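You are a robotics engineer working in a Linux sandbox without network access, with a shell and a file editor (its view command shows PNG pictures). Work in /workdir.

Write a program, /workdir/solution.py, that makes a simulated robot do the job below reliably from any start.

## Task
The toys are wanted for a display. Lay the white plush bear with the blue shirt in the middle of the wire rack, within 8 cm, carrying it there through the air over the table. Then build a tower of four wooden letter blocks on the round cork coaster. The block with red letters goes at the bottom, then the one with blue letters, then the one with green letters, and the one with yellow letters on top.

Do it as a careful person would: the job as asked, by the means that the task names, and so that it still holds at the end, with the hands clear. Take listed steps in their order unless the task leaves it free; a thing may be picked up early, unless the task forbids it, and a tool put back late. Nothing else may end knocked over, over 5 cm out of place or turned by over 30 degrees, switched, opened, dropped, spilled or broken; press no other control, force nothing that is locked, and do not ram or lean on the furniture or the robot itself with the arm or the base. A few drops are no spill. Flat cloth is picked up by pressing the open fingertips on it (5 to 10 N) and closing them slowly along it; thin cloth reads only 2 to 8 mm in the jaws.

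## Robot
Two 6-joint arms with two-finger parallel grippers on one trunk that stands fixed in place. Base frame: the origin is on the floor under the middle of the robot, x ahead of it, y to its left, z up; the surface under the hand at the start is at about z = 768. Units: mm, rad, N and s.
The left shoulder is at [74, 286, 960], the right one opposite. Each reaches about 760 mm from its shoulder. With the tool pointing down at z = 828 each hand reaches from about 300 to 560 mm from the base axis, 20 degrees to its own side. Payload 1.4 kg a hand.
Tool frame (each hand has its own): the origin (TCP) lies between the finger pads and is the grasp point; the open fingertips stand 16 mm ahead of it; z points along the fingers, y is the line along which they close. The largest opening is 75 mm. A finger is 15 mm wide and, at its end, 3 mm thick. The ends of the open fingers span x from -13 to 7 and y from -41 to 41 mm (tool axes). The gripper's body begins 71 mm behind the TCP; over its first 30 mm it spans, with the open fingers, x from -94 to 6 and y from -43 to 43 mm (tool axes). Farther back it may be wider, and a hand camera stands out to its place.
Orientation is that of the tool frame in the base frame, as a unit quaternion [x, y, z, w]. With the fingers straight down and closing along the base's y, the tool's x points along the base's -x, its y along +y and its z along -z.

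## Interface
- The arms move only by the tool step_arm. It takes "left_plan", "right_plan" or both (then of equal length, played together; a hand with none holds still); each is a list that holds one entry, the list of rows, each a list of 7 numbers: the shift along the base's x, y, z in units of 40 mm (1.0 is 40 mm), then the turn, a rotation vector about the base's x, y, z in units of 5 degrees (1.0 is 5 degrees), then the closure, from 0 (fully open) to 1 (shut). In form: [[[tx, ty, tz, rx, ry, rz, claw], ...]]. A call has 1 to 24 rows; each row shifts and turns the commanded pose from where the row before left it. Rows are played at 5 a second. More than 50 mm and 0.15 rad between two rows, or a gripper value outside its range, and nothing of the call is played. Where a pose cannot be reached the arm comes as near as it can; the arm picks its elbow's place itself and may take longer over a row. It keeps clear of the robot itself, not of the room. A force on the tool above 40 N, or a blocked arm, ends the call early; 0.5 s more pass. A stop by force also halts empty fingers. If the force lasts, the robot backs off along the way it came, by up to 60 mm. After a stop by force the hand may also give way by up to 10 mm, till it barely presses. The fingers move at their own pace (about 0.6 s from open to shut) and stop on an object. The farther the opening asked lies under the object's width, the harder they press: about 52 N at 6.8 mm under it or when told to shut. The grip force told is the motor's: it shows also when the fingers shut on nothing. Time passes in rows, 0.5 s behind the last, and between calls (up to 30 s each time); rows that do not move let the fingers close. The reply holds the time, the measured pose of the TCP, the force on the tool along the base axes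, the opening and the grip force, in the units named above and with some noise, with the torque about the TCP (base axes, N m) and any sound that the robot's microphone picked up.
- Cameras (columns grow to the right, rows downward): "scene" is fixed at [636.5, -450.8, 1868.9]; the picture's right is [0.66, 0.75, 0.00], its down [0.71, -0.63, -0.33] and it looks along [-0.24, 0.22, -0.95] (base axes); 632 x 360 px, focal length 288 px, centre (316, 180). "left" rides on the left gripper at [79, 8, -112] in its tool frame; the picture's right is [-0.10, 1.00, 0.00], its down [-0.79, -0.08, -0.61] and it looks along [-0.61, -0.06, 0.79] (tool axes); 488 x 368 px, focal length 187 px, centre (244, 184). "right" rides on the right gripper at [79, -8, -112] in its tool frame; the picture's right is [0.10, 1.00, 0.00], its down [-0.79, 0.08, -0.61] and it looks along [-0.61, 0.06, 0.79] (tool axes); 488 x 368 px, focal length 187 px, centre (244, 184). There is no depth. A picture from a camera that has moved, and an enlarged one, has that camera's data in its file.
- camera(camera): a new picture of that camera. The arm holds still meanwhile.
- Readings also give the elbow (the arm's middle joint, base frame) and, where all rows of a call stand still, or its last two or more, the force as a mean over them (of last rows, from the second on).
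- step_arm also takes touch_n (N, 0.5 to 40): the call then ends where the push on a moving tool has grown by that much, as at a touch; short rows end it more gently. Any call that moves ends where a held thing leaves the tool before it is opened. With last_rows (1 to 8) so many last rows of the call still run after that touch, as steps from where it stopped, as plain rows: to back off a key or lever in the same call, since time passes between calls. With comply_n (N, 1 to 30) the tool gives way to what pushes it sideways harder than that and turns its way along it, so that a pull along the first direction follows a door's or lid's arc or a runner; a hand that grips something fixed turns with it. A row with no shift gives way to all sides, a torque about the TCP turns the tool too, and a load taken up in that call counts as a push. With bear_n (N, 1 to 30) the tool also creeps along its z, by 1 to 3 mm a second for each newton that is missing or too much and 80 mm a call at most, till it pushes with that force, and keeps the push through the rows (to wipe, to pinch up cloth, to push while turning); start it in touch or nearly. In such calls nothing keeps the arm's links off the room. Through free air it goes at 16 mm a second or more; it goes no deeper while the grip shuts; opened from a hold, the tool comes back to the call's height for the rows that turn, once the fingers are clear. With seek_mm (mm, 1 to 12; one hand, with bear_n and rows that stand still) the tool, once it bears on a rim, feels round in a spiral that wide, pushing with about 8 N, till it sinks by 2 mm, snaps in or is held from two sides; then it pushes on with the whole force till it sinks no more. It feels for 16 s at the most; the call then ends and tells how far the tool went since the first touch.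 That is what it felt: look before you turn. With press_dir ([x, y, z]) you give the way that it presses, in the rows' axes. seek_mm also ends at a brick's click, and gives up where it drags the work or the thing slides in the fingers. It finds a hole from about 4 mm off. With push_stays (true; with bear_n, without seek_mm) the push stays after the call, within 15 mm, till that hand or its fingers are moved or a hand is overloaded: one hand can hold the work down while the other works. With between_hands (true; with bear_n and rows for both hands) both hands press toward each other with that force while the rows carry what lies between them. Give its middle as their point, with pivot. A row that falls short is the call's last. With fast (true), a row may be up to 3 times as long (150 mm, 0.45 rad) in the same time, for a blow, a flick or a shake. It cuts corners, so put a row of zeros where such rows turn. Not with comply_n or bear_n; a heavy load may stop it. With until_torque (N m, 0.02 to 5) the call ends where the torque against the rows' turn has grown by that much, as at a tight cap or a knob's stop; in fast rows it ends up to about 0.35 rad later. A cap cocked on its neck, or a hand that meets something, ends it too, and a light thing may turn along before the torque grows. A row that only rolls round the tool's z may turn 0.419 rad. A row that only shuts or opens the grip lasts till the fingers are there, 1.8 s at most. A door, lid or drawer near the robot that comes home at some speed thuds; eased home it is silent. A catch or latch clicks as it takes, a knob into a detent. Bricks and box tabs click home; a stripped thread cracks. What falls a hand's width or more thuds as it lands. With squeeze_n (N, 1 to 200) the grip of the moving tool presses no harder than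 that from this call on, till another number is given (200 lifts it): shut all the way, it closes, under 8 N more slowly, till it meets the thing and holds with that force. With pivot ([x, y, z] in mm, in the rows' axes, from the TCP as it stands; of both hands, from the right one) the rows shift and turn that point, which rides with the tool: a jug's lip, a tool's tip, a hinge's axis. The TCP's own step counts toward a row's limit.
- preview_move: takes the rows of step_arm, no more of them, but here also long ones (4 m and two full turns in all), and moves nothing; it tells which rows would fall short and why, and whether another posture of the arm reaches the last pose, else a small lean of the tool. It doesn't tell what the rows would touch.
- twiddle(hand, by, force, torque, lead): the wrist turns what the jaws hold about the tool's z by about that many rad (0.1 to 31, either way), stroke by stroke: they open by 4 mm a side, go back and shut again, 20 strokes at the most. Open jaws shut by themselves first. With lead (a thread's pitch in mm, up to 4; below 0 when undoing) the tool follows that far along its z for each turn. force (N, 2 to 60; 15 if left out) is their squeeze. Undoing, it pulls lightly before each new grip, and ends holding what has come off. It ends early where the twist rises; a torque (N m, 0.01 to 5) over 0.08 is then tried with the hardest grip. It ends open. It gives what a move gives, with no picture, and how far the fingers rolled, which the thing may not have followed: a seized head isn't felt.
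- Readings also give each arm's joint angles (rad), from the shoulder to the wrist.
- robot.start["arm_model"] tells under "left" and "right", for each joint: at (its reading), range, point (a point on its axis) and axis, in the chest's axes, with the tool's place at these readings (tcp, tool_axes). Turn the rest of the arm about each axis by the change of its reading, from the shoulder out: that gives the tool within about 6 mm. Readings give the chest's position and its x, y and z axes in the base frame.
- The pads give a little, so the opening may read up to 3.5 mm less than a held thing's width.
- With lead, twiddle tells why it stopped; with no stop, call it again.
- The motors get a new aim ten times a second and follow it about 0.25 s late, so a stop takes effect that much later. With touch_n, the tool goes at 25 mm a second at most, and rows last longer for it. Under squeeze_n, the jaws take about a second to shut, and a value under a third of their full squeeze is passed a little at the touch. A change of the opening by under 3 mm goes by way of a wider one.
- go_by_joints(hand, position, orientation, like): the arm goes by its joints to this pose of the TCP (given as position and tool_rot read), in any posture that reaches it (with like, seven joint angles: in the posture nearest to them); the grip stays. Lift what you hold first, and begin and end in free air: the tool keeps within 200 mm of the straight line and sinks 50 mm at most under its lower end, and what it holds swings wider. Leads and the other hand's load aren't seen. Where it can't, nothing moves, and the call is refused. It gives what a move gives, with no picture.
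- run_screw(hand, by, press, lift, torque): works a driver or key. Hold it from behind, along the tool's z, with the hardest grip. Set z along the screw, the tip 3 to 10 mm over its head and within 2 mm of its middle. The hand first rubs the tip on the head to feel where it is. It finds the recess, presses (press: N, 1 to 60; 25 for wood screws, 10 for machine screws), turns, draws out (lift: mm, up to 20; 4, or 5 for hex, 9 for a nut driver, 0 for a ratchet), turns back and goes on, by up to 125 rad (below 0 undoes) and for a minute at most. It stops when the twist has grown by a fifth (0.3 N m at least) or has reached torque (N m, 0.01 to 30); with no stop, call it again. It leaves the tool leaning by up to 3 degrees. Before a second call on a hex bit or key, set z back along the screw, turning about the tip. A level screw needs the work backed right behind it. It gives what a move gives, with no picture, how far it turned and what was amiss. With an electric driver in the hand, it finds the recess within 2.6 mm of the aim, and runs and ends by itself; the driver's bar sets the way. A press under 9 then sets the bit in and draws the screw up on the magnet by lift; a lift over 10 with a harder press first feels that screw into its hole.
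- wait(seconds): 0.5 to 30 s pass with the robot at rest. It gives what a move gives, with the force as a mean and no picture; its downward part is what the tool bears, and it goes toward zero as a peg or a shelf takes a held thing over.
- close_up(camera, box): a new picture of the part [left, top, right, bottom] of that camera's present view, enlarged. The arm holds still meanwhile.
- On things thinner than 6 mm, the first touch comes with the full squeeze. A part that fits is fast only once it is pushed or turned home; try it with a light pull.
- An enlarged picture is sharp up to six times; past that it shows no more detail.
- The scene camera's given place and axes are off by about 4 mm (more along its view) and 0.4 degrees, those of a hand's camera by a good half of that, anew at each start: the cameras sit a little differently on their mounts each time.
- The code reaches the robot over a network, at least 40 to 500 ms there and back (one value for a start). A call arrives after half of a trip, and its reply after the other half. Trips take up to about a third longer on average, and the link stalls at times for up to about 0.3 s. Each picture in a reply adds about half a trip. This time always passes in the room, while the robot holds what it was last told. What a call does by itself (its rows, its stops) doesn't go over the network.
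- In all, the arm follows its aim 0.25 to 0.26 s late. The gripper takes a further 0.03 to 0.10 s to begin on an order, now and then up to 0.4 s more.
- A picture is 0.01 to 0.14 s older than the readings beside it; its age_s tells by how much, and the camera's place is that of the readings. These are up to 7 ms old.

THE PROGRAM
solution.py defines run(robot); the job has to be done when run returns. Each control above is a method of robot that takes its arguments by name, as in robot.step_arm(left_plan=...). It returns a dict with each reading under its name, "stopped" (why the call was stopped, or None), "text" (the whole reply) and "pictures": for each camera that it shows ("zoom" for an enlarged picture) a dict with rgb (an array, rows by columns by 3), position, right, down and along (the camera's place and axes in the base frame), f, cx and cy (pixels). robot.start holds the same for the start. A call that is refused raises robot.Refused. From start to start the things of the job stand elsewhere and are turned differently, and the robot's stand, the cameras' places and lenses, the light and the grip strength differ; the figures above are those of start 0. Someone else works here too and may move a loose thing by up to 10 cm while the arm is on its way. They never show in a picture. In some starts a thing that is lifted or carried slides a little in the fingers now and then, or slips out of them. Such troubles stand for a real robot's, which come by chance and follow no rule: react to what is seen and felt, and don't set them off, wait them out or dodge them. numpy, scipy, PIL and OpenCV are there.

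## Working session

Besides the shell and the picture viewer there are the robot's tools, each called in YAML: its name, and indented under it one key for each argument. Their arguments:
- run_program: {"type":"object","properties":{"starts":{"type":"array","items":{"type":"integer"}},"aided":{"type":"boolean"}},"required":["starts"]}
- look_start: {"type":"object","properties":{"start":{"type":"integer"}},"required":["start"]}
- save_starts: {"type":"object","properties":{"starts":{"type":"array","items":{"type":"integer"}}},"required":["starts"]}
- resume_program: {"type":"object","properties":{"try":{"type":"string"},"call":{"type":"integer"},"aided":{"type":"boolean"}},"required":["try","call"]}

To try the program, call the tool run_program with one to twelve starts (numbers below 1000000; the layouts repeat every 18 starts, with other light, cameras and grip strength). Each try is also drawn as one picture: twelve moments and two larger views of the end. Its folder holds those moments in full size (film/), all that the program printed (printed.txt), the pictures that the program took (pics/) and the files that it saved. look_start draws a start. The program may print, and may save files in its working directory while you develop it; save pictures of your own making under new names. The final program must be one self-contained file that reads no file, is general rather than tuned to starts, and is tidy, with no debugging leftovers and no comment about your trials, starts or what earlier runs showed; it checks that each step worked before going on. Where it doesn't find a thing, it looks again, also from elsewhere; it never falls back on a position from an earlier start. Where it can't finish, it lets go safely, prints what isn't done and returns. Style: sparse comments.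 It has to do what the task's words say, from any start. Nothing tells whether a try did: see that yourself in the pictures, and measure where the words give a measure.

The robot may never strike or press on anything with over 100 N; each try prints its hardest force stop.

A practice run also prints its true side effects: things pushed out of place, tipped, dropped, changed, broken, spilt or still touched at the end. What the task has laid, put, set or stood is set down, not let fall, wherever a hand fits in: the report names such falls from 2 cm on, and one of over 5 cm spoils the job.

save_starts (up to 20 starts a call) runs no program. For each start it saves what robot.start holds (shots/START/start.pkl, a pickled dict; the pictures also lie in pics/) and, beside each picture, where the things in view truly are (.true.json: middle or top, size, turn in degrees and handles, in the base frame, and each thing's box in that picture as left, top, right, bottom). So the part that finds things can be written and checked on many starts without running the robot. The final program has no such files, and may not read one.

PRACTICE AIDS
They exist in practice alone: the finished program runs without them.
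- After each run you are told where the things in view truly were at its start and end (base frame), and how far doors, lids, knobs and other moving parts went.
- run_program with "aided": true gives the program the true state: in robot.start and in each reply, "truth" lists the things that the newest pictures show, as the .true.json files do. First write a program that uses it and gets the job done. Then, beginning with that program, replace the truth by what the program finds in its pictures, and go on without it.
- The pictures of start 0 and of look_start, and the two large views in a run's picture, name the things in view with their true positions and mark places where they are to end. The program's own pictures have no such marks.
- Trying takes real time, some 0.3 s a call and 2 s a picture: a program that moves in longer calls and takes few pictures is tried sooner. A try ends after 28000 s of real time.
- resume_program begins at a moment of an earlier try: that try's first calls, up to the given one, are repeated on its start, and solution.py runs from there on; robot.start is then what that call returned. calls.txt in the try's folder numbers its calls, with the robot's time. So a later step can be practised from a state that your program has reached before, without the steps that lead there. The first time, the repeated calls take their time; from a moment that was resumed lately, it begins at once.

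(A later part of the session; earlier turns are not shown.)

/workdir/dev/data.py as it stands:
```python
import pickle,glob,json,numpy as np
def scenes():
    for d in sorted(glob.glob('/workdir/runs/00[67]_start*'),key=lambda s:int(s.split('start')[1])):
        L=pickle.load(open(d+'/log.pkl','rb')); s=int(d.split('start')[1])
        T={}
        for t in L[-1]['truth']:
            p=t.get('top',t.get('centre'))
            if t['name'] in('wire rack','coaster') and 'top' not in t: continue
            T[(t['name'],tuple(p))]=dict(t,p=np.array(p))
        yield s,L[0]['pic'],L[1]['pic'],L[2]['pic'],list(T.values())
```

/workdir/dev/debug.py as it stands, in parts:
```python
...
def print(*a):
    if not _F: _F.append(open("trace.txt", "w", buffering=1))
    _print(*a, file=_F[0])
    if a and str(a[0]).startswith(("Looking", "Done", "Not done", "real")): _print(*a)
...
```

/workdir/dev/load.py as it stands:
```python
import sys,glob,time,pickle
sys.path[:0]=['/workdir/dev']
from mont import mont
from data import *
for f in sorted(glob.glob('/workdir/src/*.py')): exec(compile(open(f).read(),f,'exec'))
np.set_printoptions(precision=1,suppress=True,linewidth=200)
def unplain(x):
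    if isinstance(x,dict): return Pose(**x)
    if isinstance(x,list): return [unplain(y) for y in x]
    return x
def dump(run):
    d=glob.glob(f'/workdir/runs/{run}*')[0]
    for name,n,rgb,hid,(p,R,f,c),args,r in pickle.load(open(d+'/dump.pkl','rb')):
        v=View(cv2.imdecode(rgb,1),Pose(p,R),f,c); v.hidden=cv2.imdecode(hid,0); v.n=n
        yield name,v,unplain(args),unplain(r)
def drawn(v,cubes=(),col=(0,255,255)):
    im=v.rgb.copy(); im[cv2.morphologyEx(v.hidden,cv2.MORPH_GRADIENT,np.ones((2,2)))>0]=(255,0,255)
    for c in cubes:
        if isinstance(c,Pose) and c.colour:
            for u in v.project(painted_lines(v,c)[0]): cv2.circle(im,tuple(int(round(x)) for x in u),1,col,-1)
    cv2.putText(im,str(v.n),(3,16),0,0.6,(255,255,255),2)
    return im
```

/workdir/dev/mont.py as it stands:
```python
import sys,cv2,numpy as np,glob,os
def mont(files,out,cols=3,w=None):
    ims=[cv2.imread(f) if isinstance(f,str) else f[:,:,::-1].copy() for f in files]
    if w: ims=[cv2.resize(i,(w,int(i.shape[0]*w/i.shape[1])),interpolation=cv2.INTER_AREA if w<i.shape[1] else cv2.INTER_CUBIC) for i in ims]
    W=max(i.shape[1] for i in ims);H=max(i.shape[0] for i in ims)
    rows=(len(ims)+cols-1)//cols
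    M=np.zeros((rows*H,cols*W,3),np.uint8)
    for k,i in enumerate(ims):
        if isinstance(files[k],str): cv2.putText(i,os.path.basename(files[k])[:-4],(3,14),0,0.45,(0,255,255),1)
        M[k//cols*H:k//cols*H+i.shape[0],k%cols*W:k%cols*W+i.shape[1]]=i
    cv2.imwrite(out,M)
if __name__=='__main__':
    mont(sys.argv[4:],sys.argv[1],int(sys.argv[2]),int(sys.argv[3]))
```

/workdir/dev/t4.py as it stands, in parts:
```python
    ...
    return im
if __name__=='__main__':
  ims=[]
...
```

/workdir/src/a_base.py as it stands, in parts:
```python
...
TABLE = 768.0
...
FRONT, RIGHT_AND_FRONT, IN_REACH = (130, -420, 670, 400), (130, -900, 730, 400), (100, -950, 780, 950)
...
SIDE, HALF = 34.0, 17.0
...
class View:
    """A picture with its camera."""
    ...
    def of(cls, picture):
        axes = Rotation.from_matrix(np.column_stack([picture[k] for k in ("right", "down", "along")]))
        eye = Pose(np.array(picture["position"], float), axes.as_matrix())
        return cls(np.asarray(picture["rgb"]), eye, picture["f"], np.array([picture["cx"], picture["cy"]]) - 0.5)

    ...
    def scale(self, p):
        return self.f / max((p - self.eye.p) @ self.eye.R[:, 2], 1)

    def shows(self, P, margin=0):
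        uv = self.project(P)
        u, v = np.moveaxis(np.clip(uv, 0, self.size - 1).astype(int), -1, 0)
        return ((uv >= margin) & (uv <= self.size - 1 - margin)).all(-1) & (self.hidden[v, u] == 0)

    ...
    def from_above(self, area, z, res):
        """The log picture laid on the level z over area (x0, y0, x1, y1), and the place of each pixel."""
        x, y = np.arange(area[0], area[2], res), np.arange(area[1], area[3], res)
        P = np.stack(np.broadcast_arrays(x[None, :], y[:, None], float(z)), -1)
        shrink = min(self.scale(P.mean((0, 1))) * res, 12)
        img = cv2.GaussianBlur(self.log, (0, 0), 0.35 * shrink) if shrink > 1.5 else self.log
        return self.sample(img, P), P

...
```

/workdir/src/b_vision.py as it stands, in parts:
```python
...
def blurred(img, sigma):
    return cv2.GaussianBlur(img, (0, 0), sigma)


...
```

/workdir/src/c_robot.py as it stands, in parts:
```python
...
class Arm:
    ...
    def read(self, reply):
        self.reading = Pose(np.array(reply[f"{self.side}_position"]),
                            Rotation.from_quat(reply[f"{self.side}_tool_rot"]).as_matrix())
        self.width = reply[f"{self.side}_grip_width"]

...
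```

```bash
cd /workdir && sed -n 180,272p runs/021_start137/trace.txt | cut -c1-200; cat dev/show.py; cat dev/t29.py; ls runs/021_start137/pics | head -5; ls runs/021_start137/pics | wc -l
```

```text
   #141 move t=283.6 right rows 4 at [373.6, -4.4, 790.8] w 33.3 F [-4.1, -1.4, 1.6] 
   #142 move t=289.5 right rows 24 at [323.7, 82.3, 819.9] w 33.3 F [2.7, 1.9, -2.5] 
   #143 move t=291.9 right rows 8 at [309.8, 114.9, 818.0] w 33.3 F [3.4, 2.6, -1.3] 
>> lower right < [320. 112. 793.] yaw-90 tilt49.8 s0.00>
   #144 move t=293.2 right rows 3 at [314.2, 120.0, 818.7] w 33.3 F [1.0, -0.6, 3.3] 
   #145 move t=297.1 right rows 15 at [317.4, 127.9, 808.7] w 33.3 F [-0.1, 0.5, 0.6] stopped in row 15 (right hand): the force on the tool changed by as much as was asked; the commanded pose now lies
   #146 move t=298.4 right rows 2 at [317.2, 127.3, 808.0] w 74.7 F [0.5, 1.0, -0.3] 
   #147 move t=301.8 right rows 13 at [314.0, 123.4, 857.2] w 74.7 F [-0.6, -0.6, -2.5] 
>> survey
   #148 move t=307.8 right rows 24 at [348.5, -476.0, 946.0] w 74.7 F [0.8, -0.1, 0.4] 
   #149 move t=311.3 right rows 14 at [64.1, -509.5, 995.8] w 74.7 F [1.1, -0.6, -0.2] 
   identify view82 < [421.2  45.  785. ] yaw50 tilt0.0 s0.51> ('red', 'blue', 'green', 'yellow') -> None
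   identify view83 < [ 330.7 -115.4  791. ] yaw30 tilt0.0 s0.47> ('red', 'blue', 'green', 'yellow') -> <red [ 328.7 -117.2  806.3] yaw32 tilt0.7 s0.97>
   identify view84 < [502.5   0.  785. ] yaw75 tilt0.0 s0.36> ('red', 'blue', 'green', 'yellow') -> <yellow [496.1  -4.2 805.2] yaw78 tilt0.9 s1.00>
   identify view94 < [ 330.7 -115.4  791. ] yaw30 tilt0.0 s0.47> ('red', 'blue', 'green', 'yellow') -> <red [ 328.5 -117.3  807.1] yaw32 tilt0.5 s1.00>
   identify view95 < [ 215. -450.  785.] yaw45 tilt0.0 s0.16> ('red', 'blue', 'green', 'yellow') -> None
   #168 move t=333.6 left rows 15 at [332.4, 566.1, 1000.1] w 75.2 F [-3.6, -2.5, -2.6] 
   identify view98 < [602.2 668.3 785. ] yaw45 tilt0.0 s0.56> ('red', 'blue', 'green', 'yellow') -> None
   #172 move t=341.0 left rows 18 at [446.6, 260.3, 1001.2] w 75.2 F [-2.5, 1.1, -0.9] 
   seek_standing view99 <yellow [501.   -0.6 785. ] yaw78 tilt0.0 s1.00> 67.39958731198318 -> <yellow [506.3  15.9 782.7] yaw79 tilt1.3 s0.93>
   true_up d [ -5.2 -16.5   2.3] [-0.6  1.2 -1.2] s0.93 shift [ 5.2 -5.3 -1.5] twist [ 2. -0. -2.] tool < [ 452.2  255.3 1000. ] yaw174 tilt33.7 s0.00>
   #176 move t=349.2 left rows 16 at [305.2, 9.0, 1000.1] w 75.2 F [2.3, -1.1, 1.0] 
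   seek_standing view102 <red [ 330.  -116.1  791. ] yaw-58 tilt0.0 s0.00> 52.136787748876486 -> <red [ 335.2 -123.8  795.7] yaw-58 tilt0.2 s1.00>
   true_up d [-5.2  7.7 -4.7] [ 0.2  0.1 -0.4] s1.00 shift [ 1.3  1.9 -5.7] twist [ 2.2  0.2 -1.6] tool < [307.2  10.7 994.4] yaw129 tilt34.1 s0.00>
   identify view106 < [ 330.8 -116.6  791. ] yaw30 tilt0.0 s0.47> ('red', 'blue', 'green', 'yellow') -> <red [ 330.2 -116.5  790.6] yaw32 tilt0.2 s1.00>
   identify view107 < [ 321.  -100.8  791. ] yaw30 tilt0.0 s0.25> ('red', 'blue', 'green', 'yellow') -> None
   identify view108 < [314.9 -87.3 791. ] yaw20 tilt0.0 s0.21> ('red', 'blue', 'green', 'yellow') -> None
   #184 move t=360.1 left rows 24 at [137.7, 529.9, 1002.4] w 75.2 F [2.8, 2.6, 1.1] 
   #185 move t=361.9 left rows 5 at [67.9, 523.2, 1005.0] w 75.2 F [1.0, 1.1, 1.5] 
>> stack
>> inspect < [314.9 -87.3 791. ] yaw20 tilt0.0 s0.21>
   #186 move t=367.6 right rows 24 at [305.0, -118.4, 872.3] w 74.7 F [-0.4, -0.9, 2.4] 
   #187 move t=368.9 right rows 3 at [288.7, -95.0, 861.2] w 74.7 F [0.4, -0.1, 2.2] 
   seek_standing view109 <blue plain[0.9 0.3 0. ] [314.9 -87.3 791. ] yaw20 tilt0.0 s0.21> 50 -> None
   seek_standing view109 <blue plain[-0.3  0.9  0. ] [314.9 -87.3 791. ] yaw20 tilt0.0 s0.21> 50 -> None
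   seek_standing view109 <blue plain[0. 0. 1.] [314.9 -87.3 791. ] yaw20 tilt0.0 s0.21> 50 -> None
   seek_standing view109 <blue plain[-0.9 -0.3 -0. ] [314.9 -87.3 791. ] yaw20 tilt0.0 s0.21> 50 -> None
   seek_standing view109 <blue plain[ 0.3 -0.9 -0. ] [314.9 -87.3 791. ] yaw20 tilt0.0 s0.21> 50 -> None
   seek_standing view109 <blue [314.9 -87.3 791. ] yaw20 tilt0.0 s0.21> 50 -> None
   seek_tumbled view109 <blue [314.9 -87.3 791. ] yaw20 tilt0.0 s0.21> 50 -> None
   #189 move t=375.4 right rows 13 at [309.2, -106.2, 857.6] w 74.7 F [-3.0, -1.0, -0.7] 
   seek_standing view110 <blue plain[0.9 0.3 0. ] [314.9 -87.3 791. ] yaw20 tilt0.0 s0.21> 50 -> None
   seek_standing view110 <blue plain[-0.3  0.9  0. ] [314.9 -87.3 791. ] yaw20 tilt0.0 s0.21> 50 -> None
   seek_standing view110 <blue plain[0. 0. 1.] [314.9 -87.3 791. ] yaw20 tilt0.0 s0.21> 50 -> None
   seek_standing view110 <blue plain[-0.9 -0.3 -0. ] [314.9 -87.3 791. ] yaw20 tilt0.0 s0.21> 50 -> None
   seek_standing view110 <blue plain[ 0.3 -0.9 -0. ] [314.9 -87.3 791. ] yaw20 tilt0.0 s0.21> 50 -> None
   seek_standing view110 <blue [314.9 -87.3 791. ] yaw20 tilt0.0 s0.21> 50 -> None
   seek_tumbled view110 <blue [314.9 -87.3 791. ] yaw20 tilt0.0 s0.21> 50 -> None
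   #191 move t=383.4 right rows 23 at [279.9, -69.1, 856.5] w 74.7 F [2.4, 1.5, 1.0] 
   seek_standing view111 <blue plain[0.9 0.3 0. ] [314.9 -87.3 791. ] yaw20 tilt0.0 s0.21> 50 -> None
   seek_standing view111 <blue plain[-0.3  0.9  0. ] [314.9 -87.3 791. ] yaw20 tilt0.0 s0.21> 50 -> None
   seek_standing view111 <blue plain[0. 0. 1.] [314.9 -87.3 791. ] yaw20 tilt0.0 s0.21> 50 -> None
   seek_standing view111 <blue plain[-0.9 -0.3 -0. ] [314.9 -87.3 791. ] yaw20 tilt0.0 s0.21> 50 -> None
   seek_standing view111 <blue plain[ 0.3 -0.9 -0. ] [314.9 -87.3 791. ] yaw20 tilt0.0 s0.21> 50 -> None
   seek_standing view111 <blue [314.9 -87.3 791. ] yaw20 tilt0.0 s0.21> 50 -> None
   seek_tumbled view111 <blue [314.9 -87.3 791. ] yaw20 tilt0.0 s0.21> 50 -> None
   #193 move t=393.0 right rows 24 at [90.5, -511.4, 993.3] w 74.7 F [0.0, -1.0, -1.3] 
   #194 move t=394.3 right rows 3 at [65.0, -509.5, 995.8] w 74.7 F [2.6, -2.5, 3.0] 
   << inspect < [314.9 -87.3 791. ] yaw20 tilt0.0 s0.21> -> False
Looking again: the blue block was not where it seemed to be.
>> survey
   identify view116 < [421.2  45.  785. ] yaw50 tilt0.0 s0.51> ('red', 'blue', 'green', 'yellow') -> None
   identify view117 < [ 330.7 -115.4  791. ] yaw30 tilt0.0 s0.48> ('red', 'blue', 'green', 'yellow') -> <red [ 328.1 -117.5  808.8] yaw32 tilt0.4 s1.00>
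   identify view118 < [502.5   0.  785. ] yaw75 tilt0.0 s0.36> ('red', 'blue', 'green', 'yellow') -> <yellow [495.1  -4.8 808.2] yaw78 tilt0.3 s0.76>
   identify view128 < [ 330.7 -115.4  791. ] yaw30 tilt0.0 s0.47> ('red', 'blue', 'green', 'yellow') -> <red [ 328.4 -117.4  808. ] yaw32 tilt0.6 s1.00>
   identify view129 < [ 215. -450.  785.] yaw45 tilt0.0 s0.16> ('red', 'blue', 'green', 'yellow') -> None
   #213 move t=416.3 left rows 15 at [330.1, 573.6, 1003.1] w 75.2 F [-1.8, -1.9, -0.6] 
   identify view132 < [595.9 639.5 785. ] yaw20 tilt0.0 s0.42> ('red', 'blue', 'green', 'yellow') -> None
   identify view133 < [600.9 623.3 785. ] yaw40 tilt0.0 s0.32> ('red', 'blue', 'green', 'yellow') -> None
   #218 move t=424.1 left rows 18 at [447.8, 267.2, 1003.1] w 75.2 F [3.1, 0.1, 1.2] 
   seek_standing view134 <yellow [501.   -0.6 785. ] yaw78 tilt0.0 s0.76> 67.4647102041432 -> <yellow [494.2   5.9 780.8] yaw77 tilt0.2 s0.94>
   true_up d [ 6.8 -6.5  4.2] [-0.1 -0.2  0.6] s0.94 shift [ 4.7 -4.6 -2.2] twist [ 2.  -0.  -2.1] tool < [ 453.2  262.5 1001.2] yaw176 tilt34.8 s0.00>
   #222 move t=432.3 left rows 16 at [307.1, 6.3, 1001.3] w 75.2 F [2.0, -1.7, 0.9] 
   seek_standing view137 <red [ 330. -116.  791.] yaw-58 tilt0.0 s0.00> 51.914501445100015 -> <red [ 334.7 -123.6  795. ] yaw-58 tilt0.4 s1.00>
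   true_up d [-4.7  7.5 -4. ] [ 0.4  0.1 -0.4] s1.00 shift [ 1.3  1.7 -5.3] twist [ 2.1  0.4 -1.7] tool < [309.    7.5 996.2] yaw130 tilt34.2 s0.00>
   identify view140 < [ 330.8 -116.7  791. ] yaw30 tilt0.0 s0.39> ('red', 'blue', 'green', 'yellow') -> <red [ 330.2 -116.6  790.4] yaw32 tilt0.2 s1.00>
   identify view141 < [ 321.1 -100.9  791. ] yaw30 tilt0.0 s0.24> ('red', 'blue', 'green', 'yellow') -> None
   identify view142 < [465.8   6.2 785. ] yaw75 tilt0.0 s0.19> ('red', 'blue', 'green', 'yellow') -> None
   #229 move t=443.0 left rows 24 at [136.5, 530.5, 1001.8] w 75.2 F [1.3, -1.0, -0.6] 
   #230 move t=444.7 left rows 5 at [67.4, 522.5, 1004.0] w 75.2 F [1.2, 1.9, 1.2] 
   #231 move t=448.6 right rows 15 at [327.6, -562.0, 991.9] w 74.7 F [-1.8, 1.7, -1.2] 
   #234 move t=455.6 right rows 18 at [442.3, -256.8, 992.9] w 74.7 F [-3.7, -1.0, -2.3] 
   seek_standing view145 <yellow [501.   -0.6 785. ] yaw78 tilt0.0 s0.76> 66.71530579398501 -> <yellow [519.7  -7.5 800.5] yaw76 tilt2.1 s0.94>
   true_up d [-18.7   7.  -15.5] [-0.3  2.1  1.4] s0.94 shift [  3.2   0.2 -10.6] twist [ 0.9  3.2 -1. ] tool < [ 445.5 -256.2  982.7] yaw-173 tilt33.7 s0.00>
   #238 move t=463.7 right rows 16 at [309.3, 3.8, 1003.6] w 74.7 F [1.5, -0.5, -0.5] 
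   seek_standing view148 <green [421.2  45.  785. ] yaw50 tilt0.0 s0.51> 51.62560976487838 -> <green [418.3  60.7 788.5] yaw53 tilt0.4 s1.00>
   true_up d [  2.9 -15.7  -3.5] [-0.3  0.2 -2.6] s1.00 shift [  4.3  -9.6 -13.5] twist [2.5 3.5 1. ] tool < [312.9  -5.5 990.6] yaw-132 tilt34.9 s0.00>
   #242 move t=472.9 right rows 24 at [114.5, -517.2, 1009.6] w 74.7 F [1.3, -3.0, 3.0] 
   #243 move t=474.4 right rows 4 at [67.8, -506.1, 1011.6] w 74.7 F [1.7, -1.9, 1.1] 
Looking again: not found: blue block.
>> survey
   identify view155 < [421.2  45.  785. ] yaw50 tilt0.0 s0.49> ('red', 'blue', 'green', 'yellow') -> None
   identify view156 < [ 330.7 -115.4  791. ] yaw30 tilt0.0 s0.47> ('red', 'blue', 'green', 'yellow') -> <red [ 328.5 -117.5  807.8] yaw32 tilt0.9 s1.00>
exec(open('dev/load.py').read())
want=[int(x) for x in sys.argv[2].split(',')]; ims={}
for name,v,a,r in dump(sys.argv[1]):
    if v.n in want: ims[v.n]=drawn(v,[r] if r else a[:1])
mont([ims[k] for k in want if k in ims],'tmp/m.png',4,400)
exec(open('dev/load.py').read())
np.set_printoptions(precision=2)
def plain_tops(view, area, r0, k):
    res = 1.25
    log, P = view.from_above(area, TABLE + SIDE, res)
    pale = log.min(2)
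    best, yaws = np.zeros(pale.shape, np.float32), np.zeros(pale.shape)
    for yaw in np.radians(np.arange(0, 90, 10)):
        u, v = kernel_axes(26, res, yaw)
        face = unit_sum(np.maximum(abs(u), abs(v)) < 13.5)
        mean = filtered(pale, face)
        spread = np.sqrt(np.abs(filtered(pale ** 2, face) - mean ** 2))
        rim = np.max([filtered(pale, unit_sum((abs(a - r0) < 1.5) & (abs(b) < 13))) for a, b in ((u, v), (-u, v), (v, u), (-v, u))], 0)
        score = mean - rim - k * spread
        yaws[score > best] = yaw
        best = np.maximum(best, score)
    best[~view.shows(P, 10)] = 0
    peaks = np.nonzero((best == maximum_filter(best, 21)) & (best > 0.0))
    return sorted([Pose(p, rotz(yaw), s) for p, yaw, s in zip(P[peaks], yaws[peaks], best[peaks])], key=lambda t: -t.score)[:4]
D=pickle.load(open('tmp/plain.pkl','rb')); V=[(d,p,View(rgb,Pose(ep,eR),f,c)) for d,p,rgb,ep,eR,f,c in D]
neg=[]
for d in sorted(glob.glob('runs/018_*')):
    neg.append([v for name,v,a,r in dump(d[5:]) if name=='find_coaster'][1])
for r0 in (17,18,19.5):
  for k in (1,2):
    print('r',r0,'k',k,[[(round(float(s.score),2),round(norm(s.p-p))) for s in plain_tops(v,around(p,120),r0,k)[:2]] for d,p,v in (V[0],V[4],V[7])], 'neg',[round(float(max([s.score for s in plain_tops(v,FRONT,r0,k)],default=0)),2) for v in neg],flush=True)
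000_left.json
000_left.png
000_right.json
000_right.png
000_scene.json
710
```

```bash
cd /workdir && sed -n 148,176p runs/021_start137/calls.txt | cut -c1-150; ls runs/021_start137/pics | grep png | sed -n 1,130p | tr '\n' ' '
```

```text
148 307.8 s step_arm
149 311.3 s step_arm
150 311.6 s close_up
151 311.9 s close_up
152 312.3 s close_up
153 312.6 s close_up
154 315.7 s close_up
155 316.2 s close_up
156 316.6 s close_up
157 317.1 s close_up
158 317.5 s close_up
159 317.8 s close_up
160 318.2 s close_up
161 318.6 s close_up
162 318.9 s close_up
163 319.3 s close_up
164 319.6 s close_up
165 320.0 s close_up
166 329.2 s close_up
167 329.6 s close_up
168 333.6 s step_arm
169 333.8 s close_up
170 334.2 s close_up
171 336.4 s close_up
172 341.0 s step_arm
173 341.2 s close_up
174 342.8 s close_up
175 343.2 s close_up
176 349.2 s step_arm
000_left.png 000_right.png 000_scene.png 006_zoom.png 007_zoom.png 008_zoom.png 009_zoom.png 010_zoom.png 011_zoom.png 012_zoom.png 013_zoom.png 014_zoom.png 015_zoom.png 017_zoom.png 019_zoom.png 020_zoom.png 021_zoom.png 022_zoom.png 028_zoom.png 029_zoom.png 032_zoom.png 034_zoom.png 037_zoom.png 041_zoom.png 044_zoom.png 045_zoom.png 047_zoom.png 048_zoom.png 056_zoom.png 057_zoom.png 059_zoom.png 060_zoom.png 061_zoom.png 062_zoom.png 063_zoom.png 064_zoom.png 065_zoom.png 066_zoom.png 068_zoom.png 069_zoom.png 071_zoom.png 072_zoom.png 077_zoom.png 079_zoom.png 082_zoom.png 085_zoom.png 088_zoom.png 090_zoom.png 092_zoom.png 094_zoom.png 096_zoom.png 098_zoom.png 102_zoom.png 106_zoom.png 107_zoom.png 108_zoom.png 109_zoom.png 110_zoom.png 111_zoom.png 112_zoom.png 113_zoom.png 119_zoom.png 121_zoom.png 123_zoom.png 137_zoom.png 138_zoom.png 139_zoom.png 140_zoom.png 141_zoom.png 143_zoom.png 144_zoom.png 145_zoom.png 148_zoom.png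 151_zoom.png 158_zoom.png 160_zoom.png 163_zoom.png 165_zoom.png 167_zoom.png 169_zoom.png 181_zoom.png 182_zoom.png 183_zoom.png 184_zoom.png 185_zoom.png 186_zoom.png 187_zoom.png 188_zoom.png 189_zoom.png 190_zoom.png 191_zoom.png 192_zoom.png 193_zoom.png 194_zoom.png 195_zoom.png 196_zoom.png 197_zoom.png 199_zoom.png 201_zoom.png 202_zoom.png 203_zoom.png 205_zoom.png 206_zoom.png 207_zoom.png 210_zoom.png 211_zoom.png 212_zoom.png 213_zoom.png 214_zoom.png 215_zoom.png 216_zoom.png 222_zoom.png 224_zoom.png 226_zoom.png 230_zoom.png 231_zoom.png 232_zoom.png 233_zoom.png 234_zoom.png 235_zoom.png 236_zoom.png 237_zoom.png 238_zoom.png 239_zoom.png 240_zoom.png 241_zoom.png 242_zoom.png 243_zoom.png 244_zoom.png 245_zoom.png 
```

```bash
cd /workdir && cat > dev/t30.py <<'E'
exec(open('dev/load.py').read())
import json,re
def pics(run,lo,hi):
    d=glob.glob(f'runs/{run}*')[0]; out=[]
    for f in sorted(glob.glob(d+'/pics/*_zoom.png'),key=lambda f:int(re.search(r'(\d+)_zoom',f)[1])):
        n=int(re.search(r'(\d+)_zoom',f)[1])
        if lo<=n<=hi:
            j=json.load(open(f[:-4]+'.json')); out.append((n,cv2.imread(f)[...,::-1].copy(),j))
    return out
if __name__=='__main__':
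    P=pics('021_start137',181,216)
    print(P[0][2])
    ims=[]
    for n,im,j in P[:4]+P[17:]:
        cv2.putText(im,str(n),(3,26),0,0.9,(255,255,255),2); ims.append(im)
    mont(ims[:16],'tmp/m.png',4,420)
E
python3 dev/t30.py
```

```text
{'position': [223.0, -196.0, 1887.5], 'right': [0.278, -0.9606, 0.0], 'down': [-0.9578, -0.2772, -0.0766], 'along': [0.0736, 0.0213, -0.9971], 'f': 1212.0, 'cx': 684.1, 'cy': 441.1, 'age_s': 0.024}
```

View /workdir/tmp/m.png

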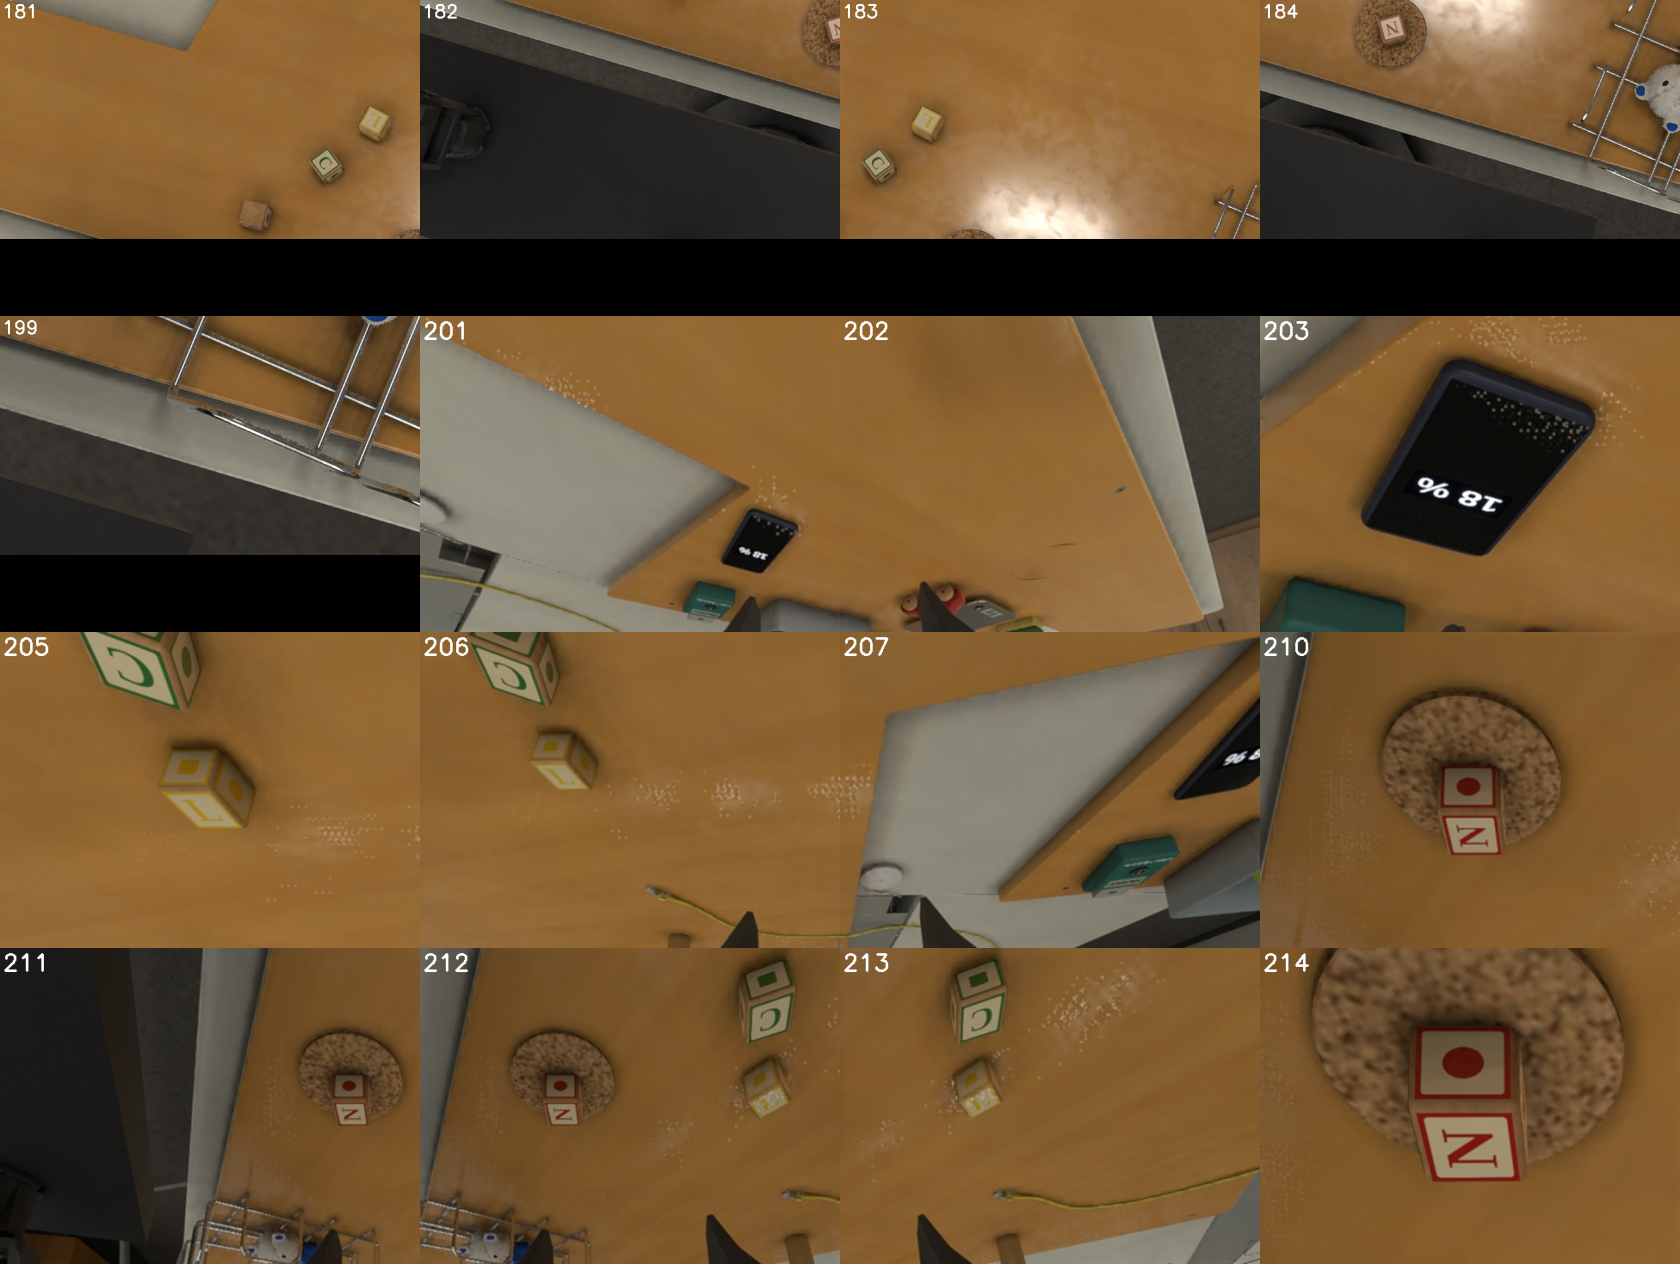

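```bash
cd /workdir && cat > dev/t31.py <<'E'
exec(open('dev/load.py').read())
import json,re
def scans(run):
    d=glob.glob(f'runs/{run}*')[0]; groups=[]; last=None
    for f in sorted(glob.glob(d+'/pics/*_zoom.png'),key=lambda f:int(re.search(r'(\d+)_zoom',f)[1])):
        n=int(re.search(r'(\d+)_zoom',f)[1]); j=json.load(open(f[:-4]+'.json'))
        if j['position'][2]<1400: last=None; continue
        if last is None or abs(last-j['f'])>3: groups.append([])
        last=j['f']; groups[-1].append((n,f,j))
    out=[]
    for g in groups:
        V=[View.of(dict(j,rgb=cv2.imread(f)[...,::-1].copy())) for n,f,j in g]
        if len(g)<2 or not 0.9<V[0].scale(np.array([400,0,790.]))<1.3: continue
        c=np.max([v.centre for v in V],0); size=(np.max([c-v.centre+v.size for v in V],0)).astype(int)
        sheet=np.full((size[1],size[0],4),90,np.uint8)
        for v in V: cv2.warpAffine(np.dstack([v.rgb,v.hidden]),np.c_[np.eye(2),c-v.centre],tuple(size.tolist()),sheet,cv2.INTER_NEAREST,cv2.BORDER_TRANSPARENT)
        w=View(sheet[...,:3],V[0].eye,V[0].f,c); w.hidden=np.ascontiguousarray(sheet[...,3]); w.n=g[0][0]; out.append(w)
    return out
def busy(view):
    log,P=view.from_above(FRONT,TABLE+SIDE,1.25)
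    b=blurred(np.abs(blurred(log,1)-blurred(log,8)).sum(2),9)
    return np.where(maximum_filter(~view.shows(P),31),np.inf,b),P
if __name__=='__main__':
  ims=[]
  for run in sys.argv[1:]:
    bare=np.inf; print(run)
    for v in scans(run)[:14]:
        b,P=busy(v); bare=np.minimum(bare,b); new=np.nan_to_num(b-bare,posinf=0)
        pk=np.nonzero((new==maximum_filter(new,31))&(new>0.025))
        print('  ',v.n,[(tuple(int(x) for x in p[:2]),round(float(s),2)) for s,p in sorted(zip(new[pk],P[pk].tolist()),reverse=True)[:6]])
E
python3 dev/t31.py 021_start137 020_start135 020_start133 021_start139 2>&1 | grep -v Warn | cut -c1-220
```

```text
  b,P=busy(v); bare=np.minimum(bare,b); new=np.nan_to_num(b-bare,posinf=0)
021_start137
   6 []
   56 []
   106 [((331, -118), 0.48), ((171, -60), 0.03), ((235, -163), 0.03)]
   137 [((376, -6), 0.58), ((331, -118), 0.48), ((171, -60), 0.03), ((235, -163), 0.03)]
   181 [((331, -118), 0.48), ((316, 111), 0.28), ((171, -60), 0.03), ((235, -163), 0.03)]
   188 [((331, -117), 0.49), ((315, 111), 0.3), ((232, -166), 0.04), ((238, -420), 0.04), ((172, -56), 0.03), ((451, -420), 0.03)]
   230 [((331, -118), 0.49), ((316, 111), 0.29), ((170, -200), 0.04), ((235, -162), 0.04), ((198, -266), 0.03), ((232, -200), 0.03)]
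   237 [((331, -117), 0.49), ((315, 112), 0.3), ((232, -165), 0.04), ((238, -420), 0.04), ((171, -198), 0.03), ((172, -56), 0.03)]
   282 [((331, -118), 0.49), ((316, 111), 0.29), ((171, -60), 0.03), ((236, -163), 0.03)]
   290 [((331, -118), 0.49), ((315, 112), 0.3), ((240, -420), 0.04), ((233, -166), 0.04), ((172, -56), 0.03), ((450, -420), 0.03)]
   336 [((331, -118), 0.48), ((316, 111), 0.29), ((233, -165), 0.03), ((172, 23), 0.03), ((171, -63), 0.03)]
   345 [((330, -118), 0.49), ((316, 111), 0.3), ((231, -166), 0.04), ((240, -420), 0.03), ((452, -420), 0.03), ((171, -53), 0.03)]
   392 [((331, -118), 0.48), ((316, 111), 0.29), ((171, -61), 0.03), ((235, -163), 0.03), ((197, -268), 0.03)]
   400 [((331, -118), 0.49), ((315, 111), 0.3), ((172, -55), 0.03), ((232, -166), 0.03), ((240, -420), 0.03), ((452, -420), 0.03)]
020_start135
   4 []
   60 []
   99 [((321, 117), 0.67)]
   148 [((338, -115), 0.22)]
   167 [((340, -113), 0.23), ((342, -398), 0.04), ((423, -420), 0.03), ((462, -420), 0.03)]
   203 [((338, -115), 0.22), ((445, -391), 0.03)]
   222 [((340, -113), 0.22), ((343, -398), 0.04), ((423, -420), 0.03), ((462, -420), 0.03)]
   258 [((338, -115), 0.22), ((445, -391), 0.03)]
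   277 [((340, -113), 0.23), ((342, -400), 0.04), ((423, -420), 0.03), ((461, -420), 0.03)]
   334 [((340, -116), 0.22)]
   354 [((340, -113), 0.22), ((343, -398), 0.04), ((423, -420), 0.03), ((436, -158), 0.03)]
   386 [((340, -116), 0.22)]
   405 [((340, -113), 0.22), ((345, -398), 0.04), ((423, -420), 0.03), ((436, -158), 0.03), ((463, -420), 0.03)]
   460 [((340, -116), 0.22)]
020_start133
   5 []
   56 [((380, -350), 0.03)]
   100 [((317, 116), 0.46), ((130, -373), 0.03), ((130, -247), 0.03), ((380, -348), 0.03), ((130, -307), 0.03)]
   146 [((331, 100), 0.41), ((130, -371), 0.03), ((130, -250), 0.03), ((380, -348), 0.03)]
   202 [((363, -51), 0.4), ((130, -252), 0.04), ((130, -357), 0.03), ((130, -130), 0.03), ((175, 72), 0.03)]
   232 [((423, -118), 0.64), ((363, -51), 0.39), ((130, -250), 0.04), ((130, -358), 0.03), ((173, 72), 0.03)]
   273 [((363, -51), 0.4), ((342, 98), 0.34), ((130, -250), 0.04), ((130, -360), 0.03), ((173, 73), 0.03)]
   296 [((363, -51), 0.4), ((342, 98), 0.34), ((130, -248), 0.04), ((130, -357), 0.03), ((175, 73), 0.03), ((130, -308), 0.03)]
   318 [((363, -51), 0.4), ((342, 98), 0.34), ((130, -246), 0.04), ((130, -381), 0.03), ((130, -356), 0.03), ((173, 73), 0.03)]
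   330 [((362, -51), 0.4), ((341, 98), 0.34), ((456, -385), 0.04), ((160, -277), 0.03), ((508, -420), 0.03), ((258, -246), 0.03)]
   363 [((363, -51), 0.39), ((342, 98), 0.34), ((130, -248), 0.04), ((130, -358), 0.03), ((176, 73), 0.03), ((173, -3), 0.03)]
   375 [((362, -51), 0.4), ((341, 98), 0.34), ((456, -385), 0.04), ((130, -258), 0.03), ((158, -278), 0.03), ((508, -420), 0.03)]
   412 [((363, -51), 0.39), ((342, 98), 0.34), ((130, -248), 0.03), ((175, 72), 0.03), ((130, -358), 0.03), ((130, 143), 0.03)]
   424 [((362, -51), 0.4), ((341, 98), 0.34), ((456, -385), 0.04), ((160, -277), 0.03), ((508, -420), 0.03), ((258, -248), 0.03)]
021_start139
   6 []
   59 []
   108 [((276, -122), 0.46)]
   143 [((272, -120), 0.48)]
   170 [((318, 115), 0.62), ((272, -120), 0.48)]
   211 [((272, -120), 0.48), ((352, -2), 0.22), ((355, -118), 0.03)]
   253 [((320, 0), 0.59), ((272, -120), 0.48), ((355, -118), 0.03)]
   290 [((321, -2), 0.61), ((272, -120), 0.48)]
   324 [((318, 0), 0.61), ((272, -120), 0.48), ((355, -118), 0.03)]
   358 [((318, -2), 0.61), ((272, -120), 0.48)]
   392 [((320, -1), 0.61), ((272, -120), 0.48)]
   426 [((320, -2), 0.61), ((272, -120), 0.48)]
```

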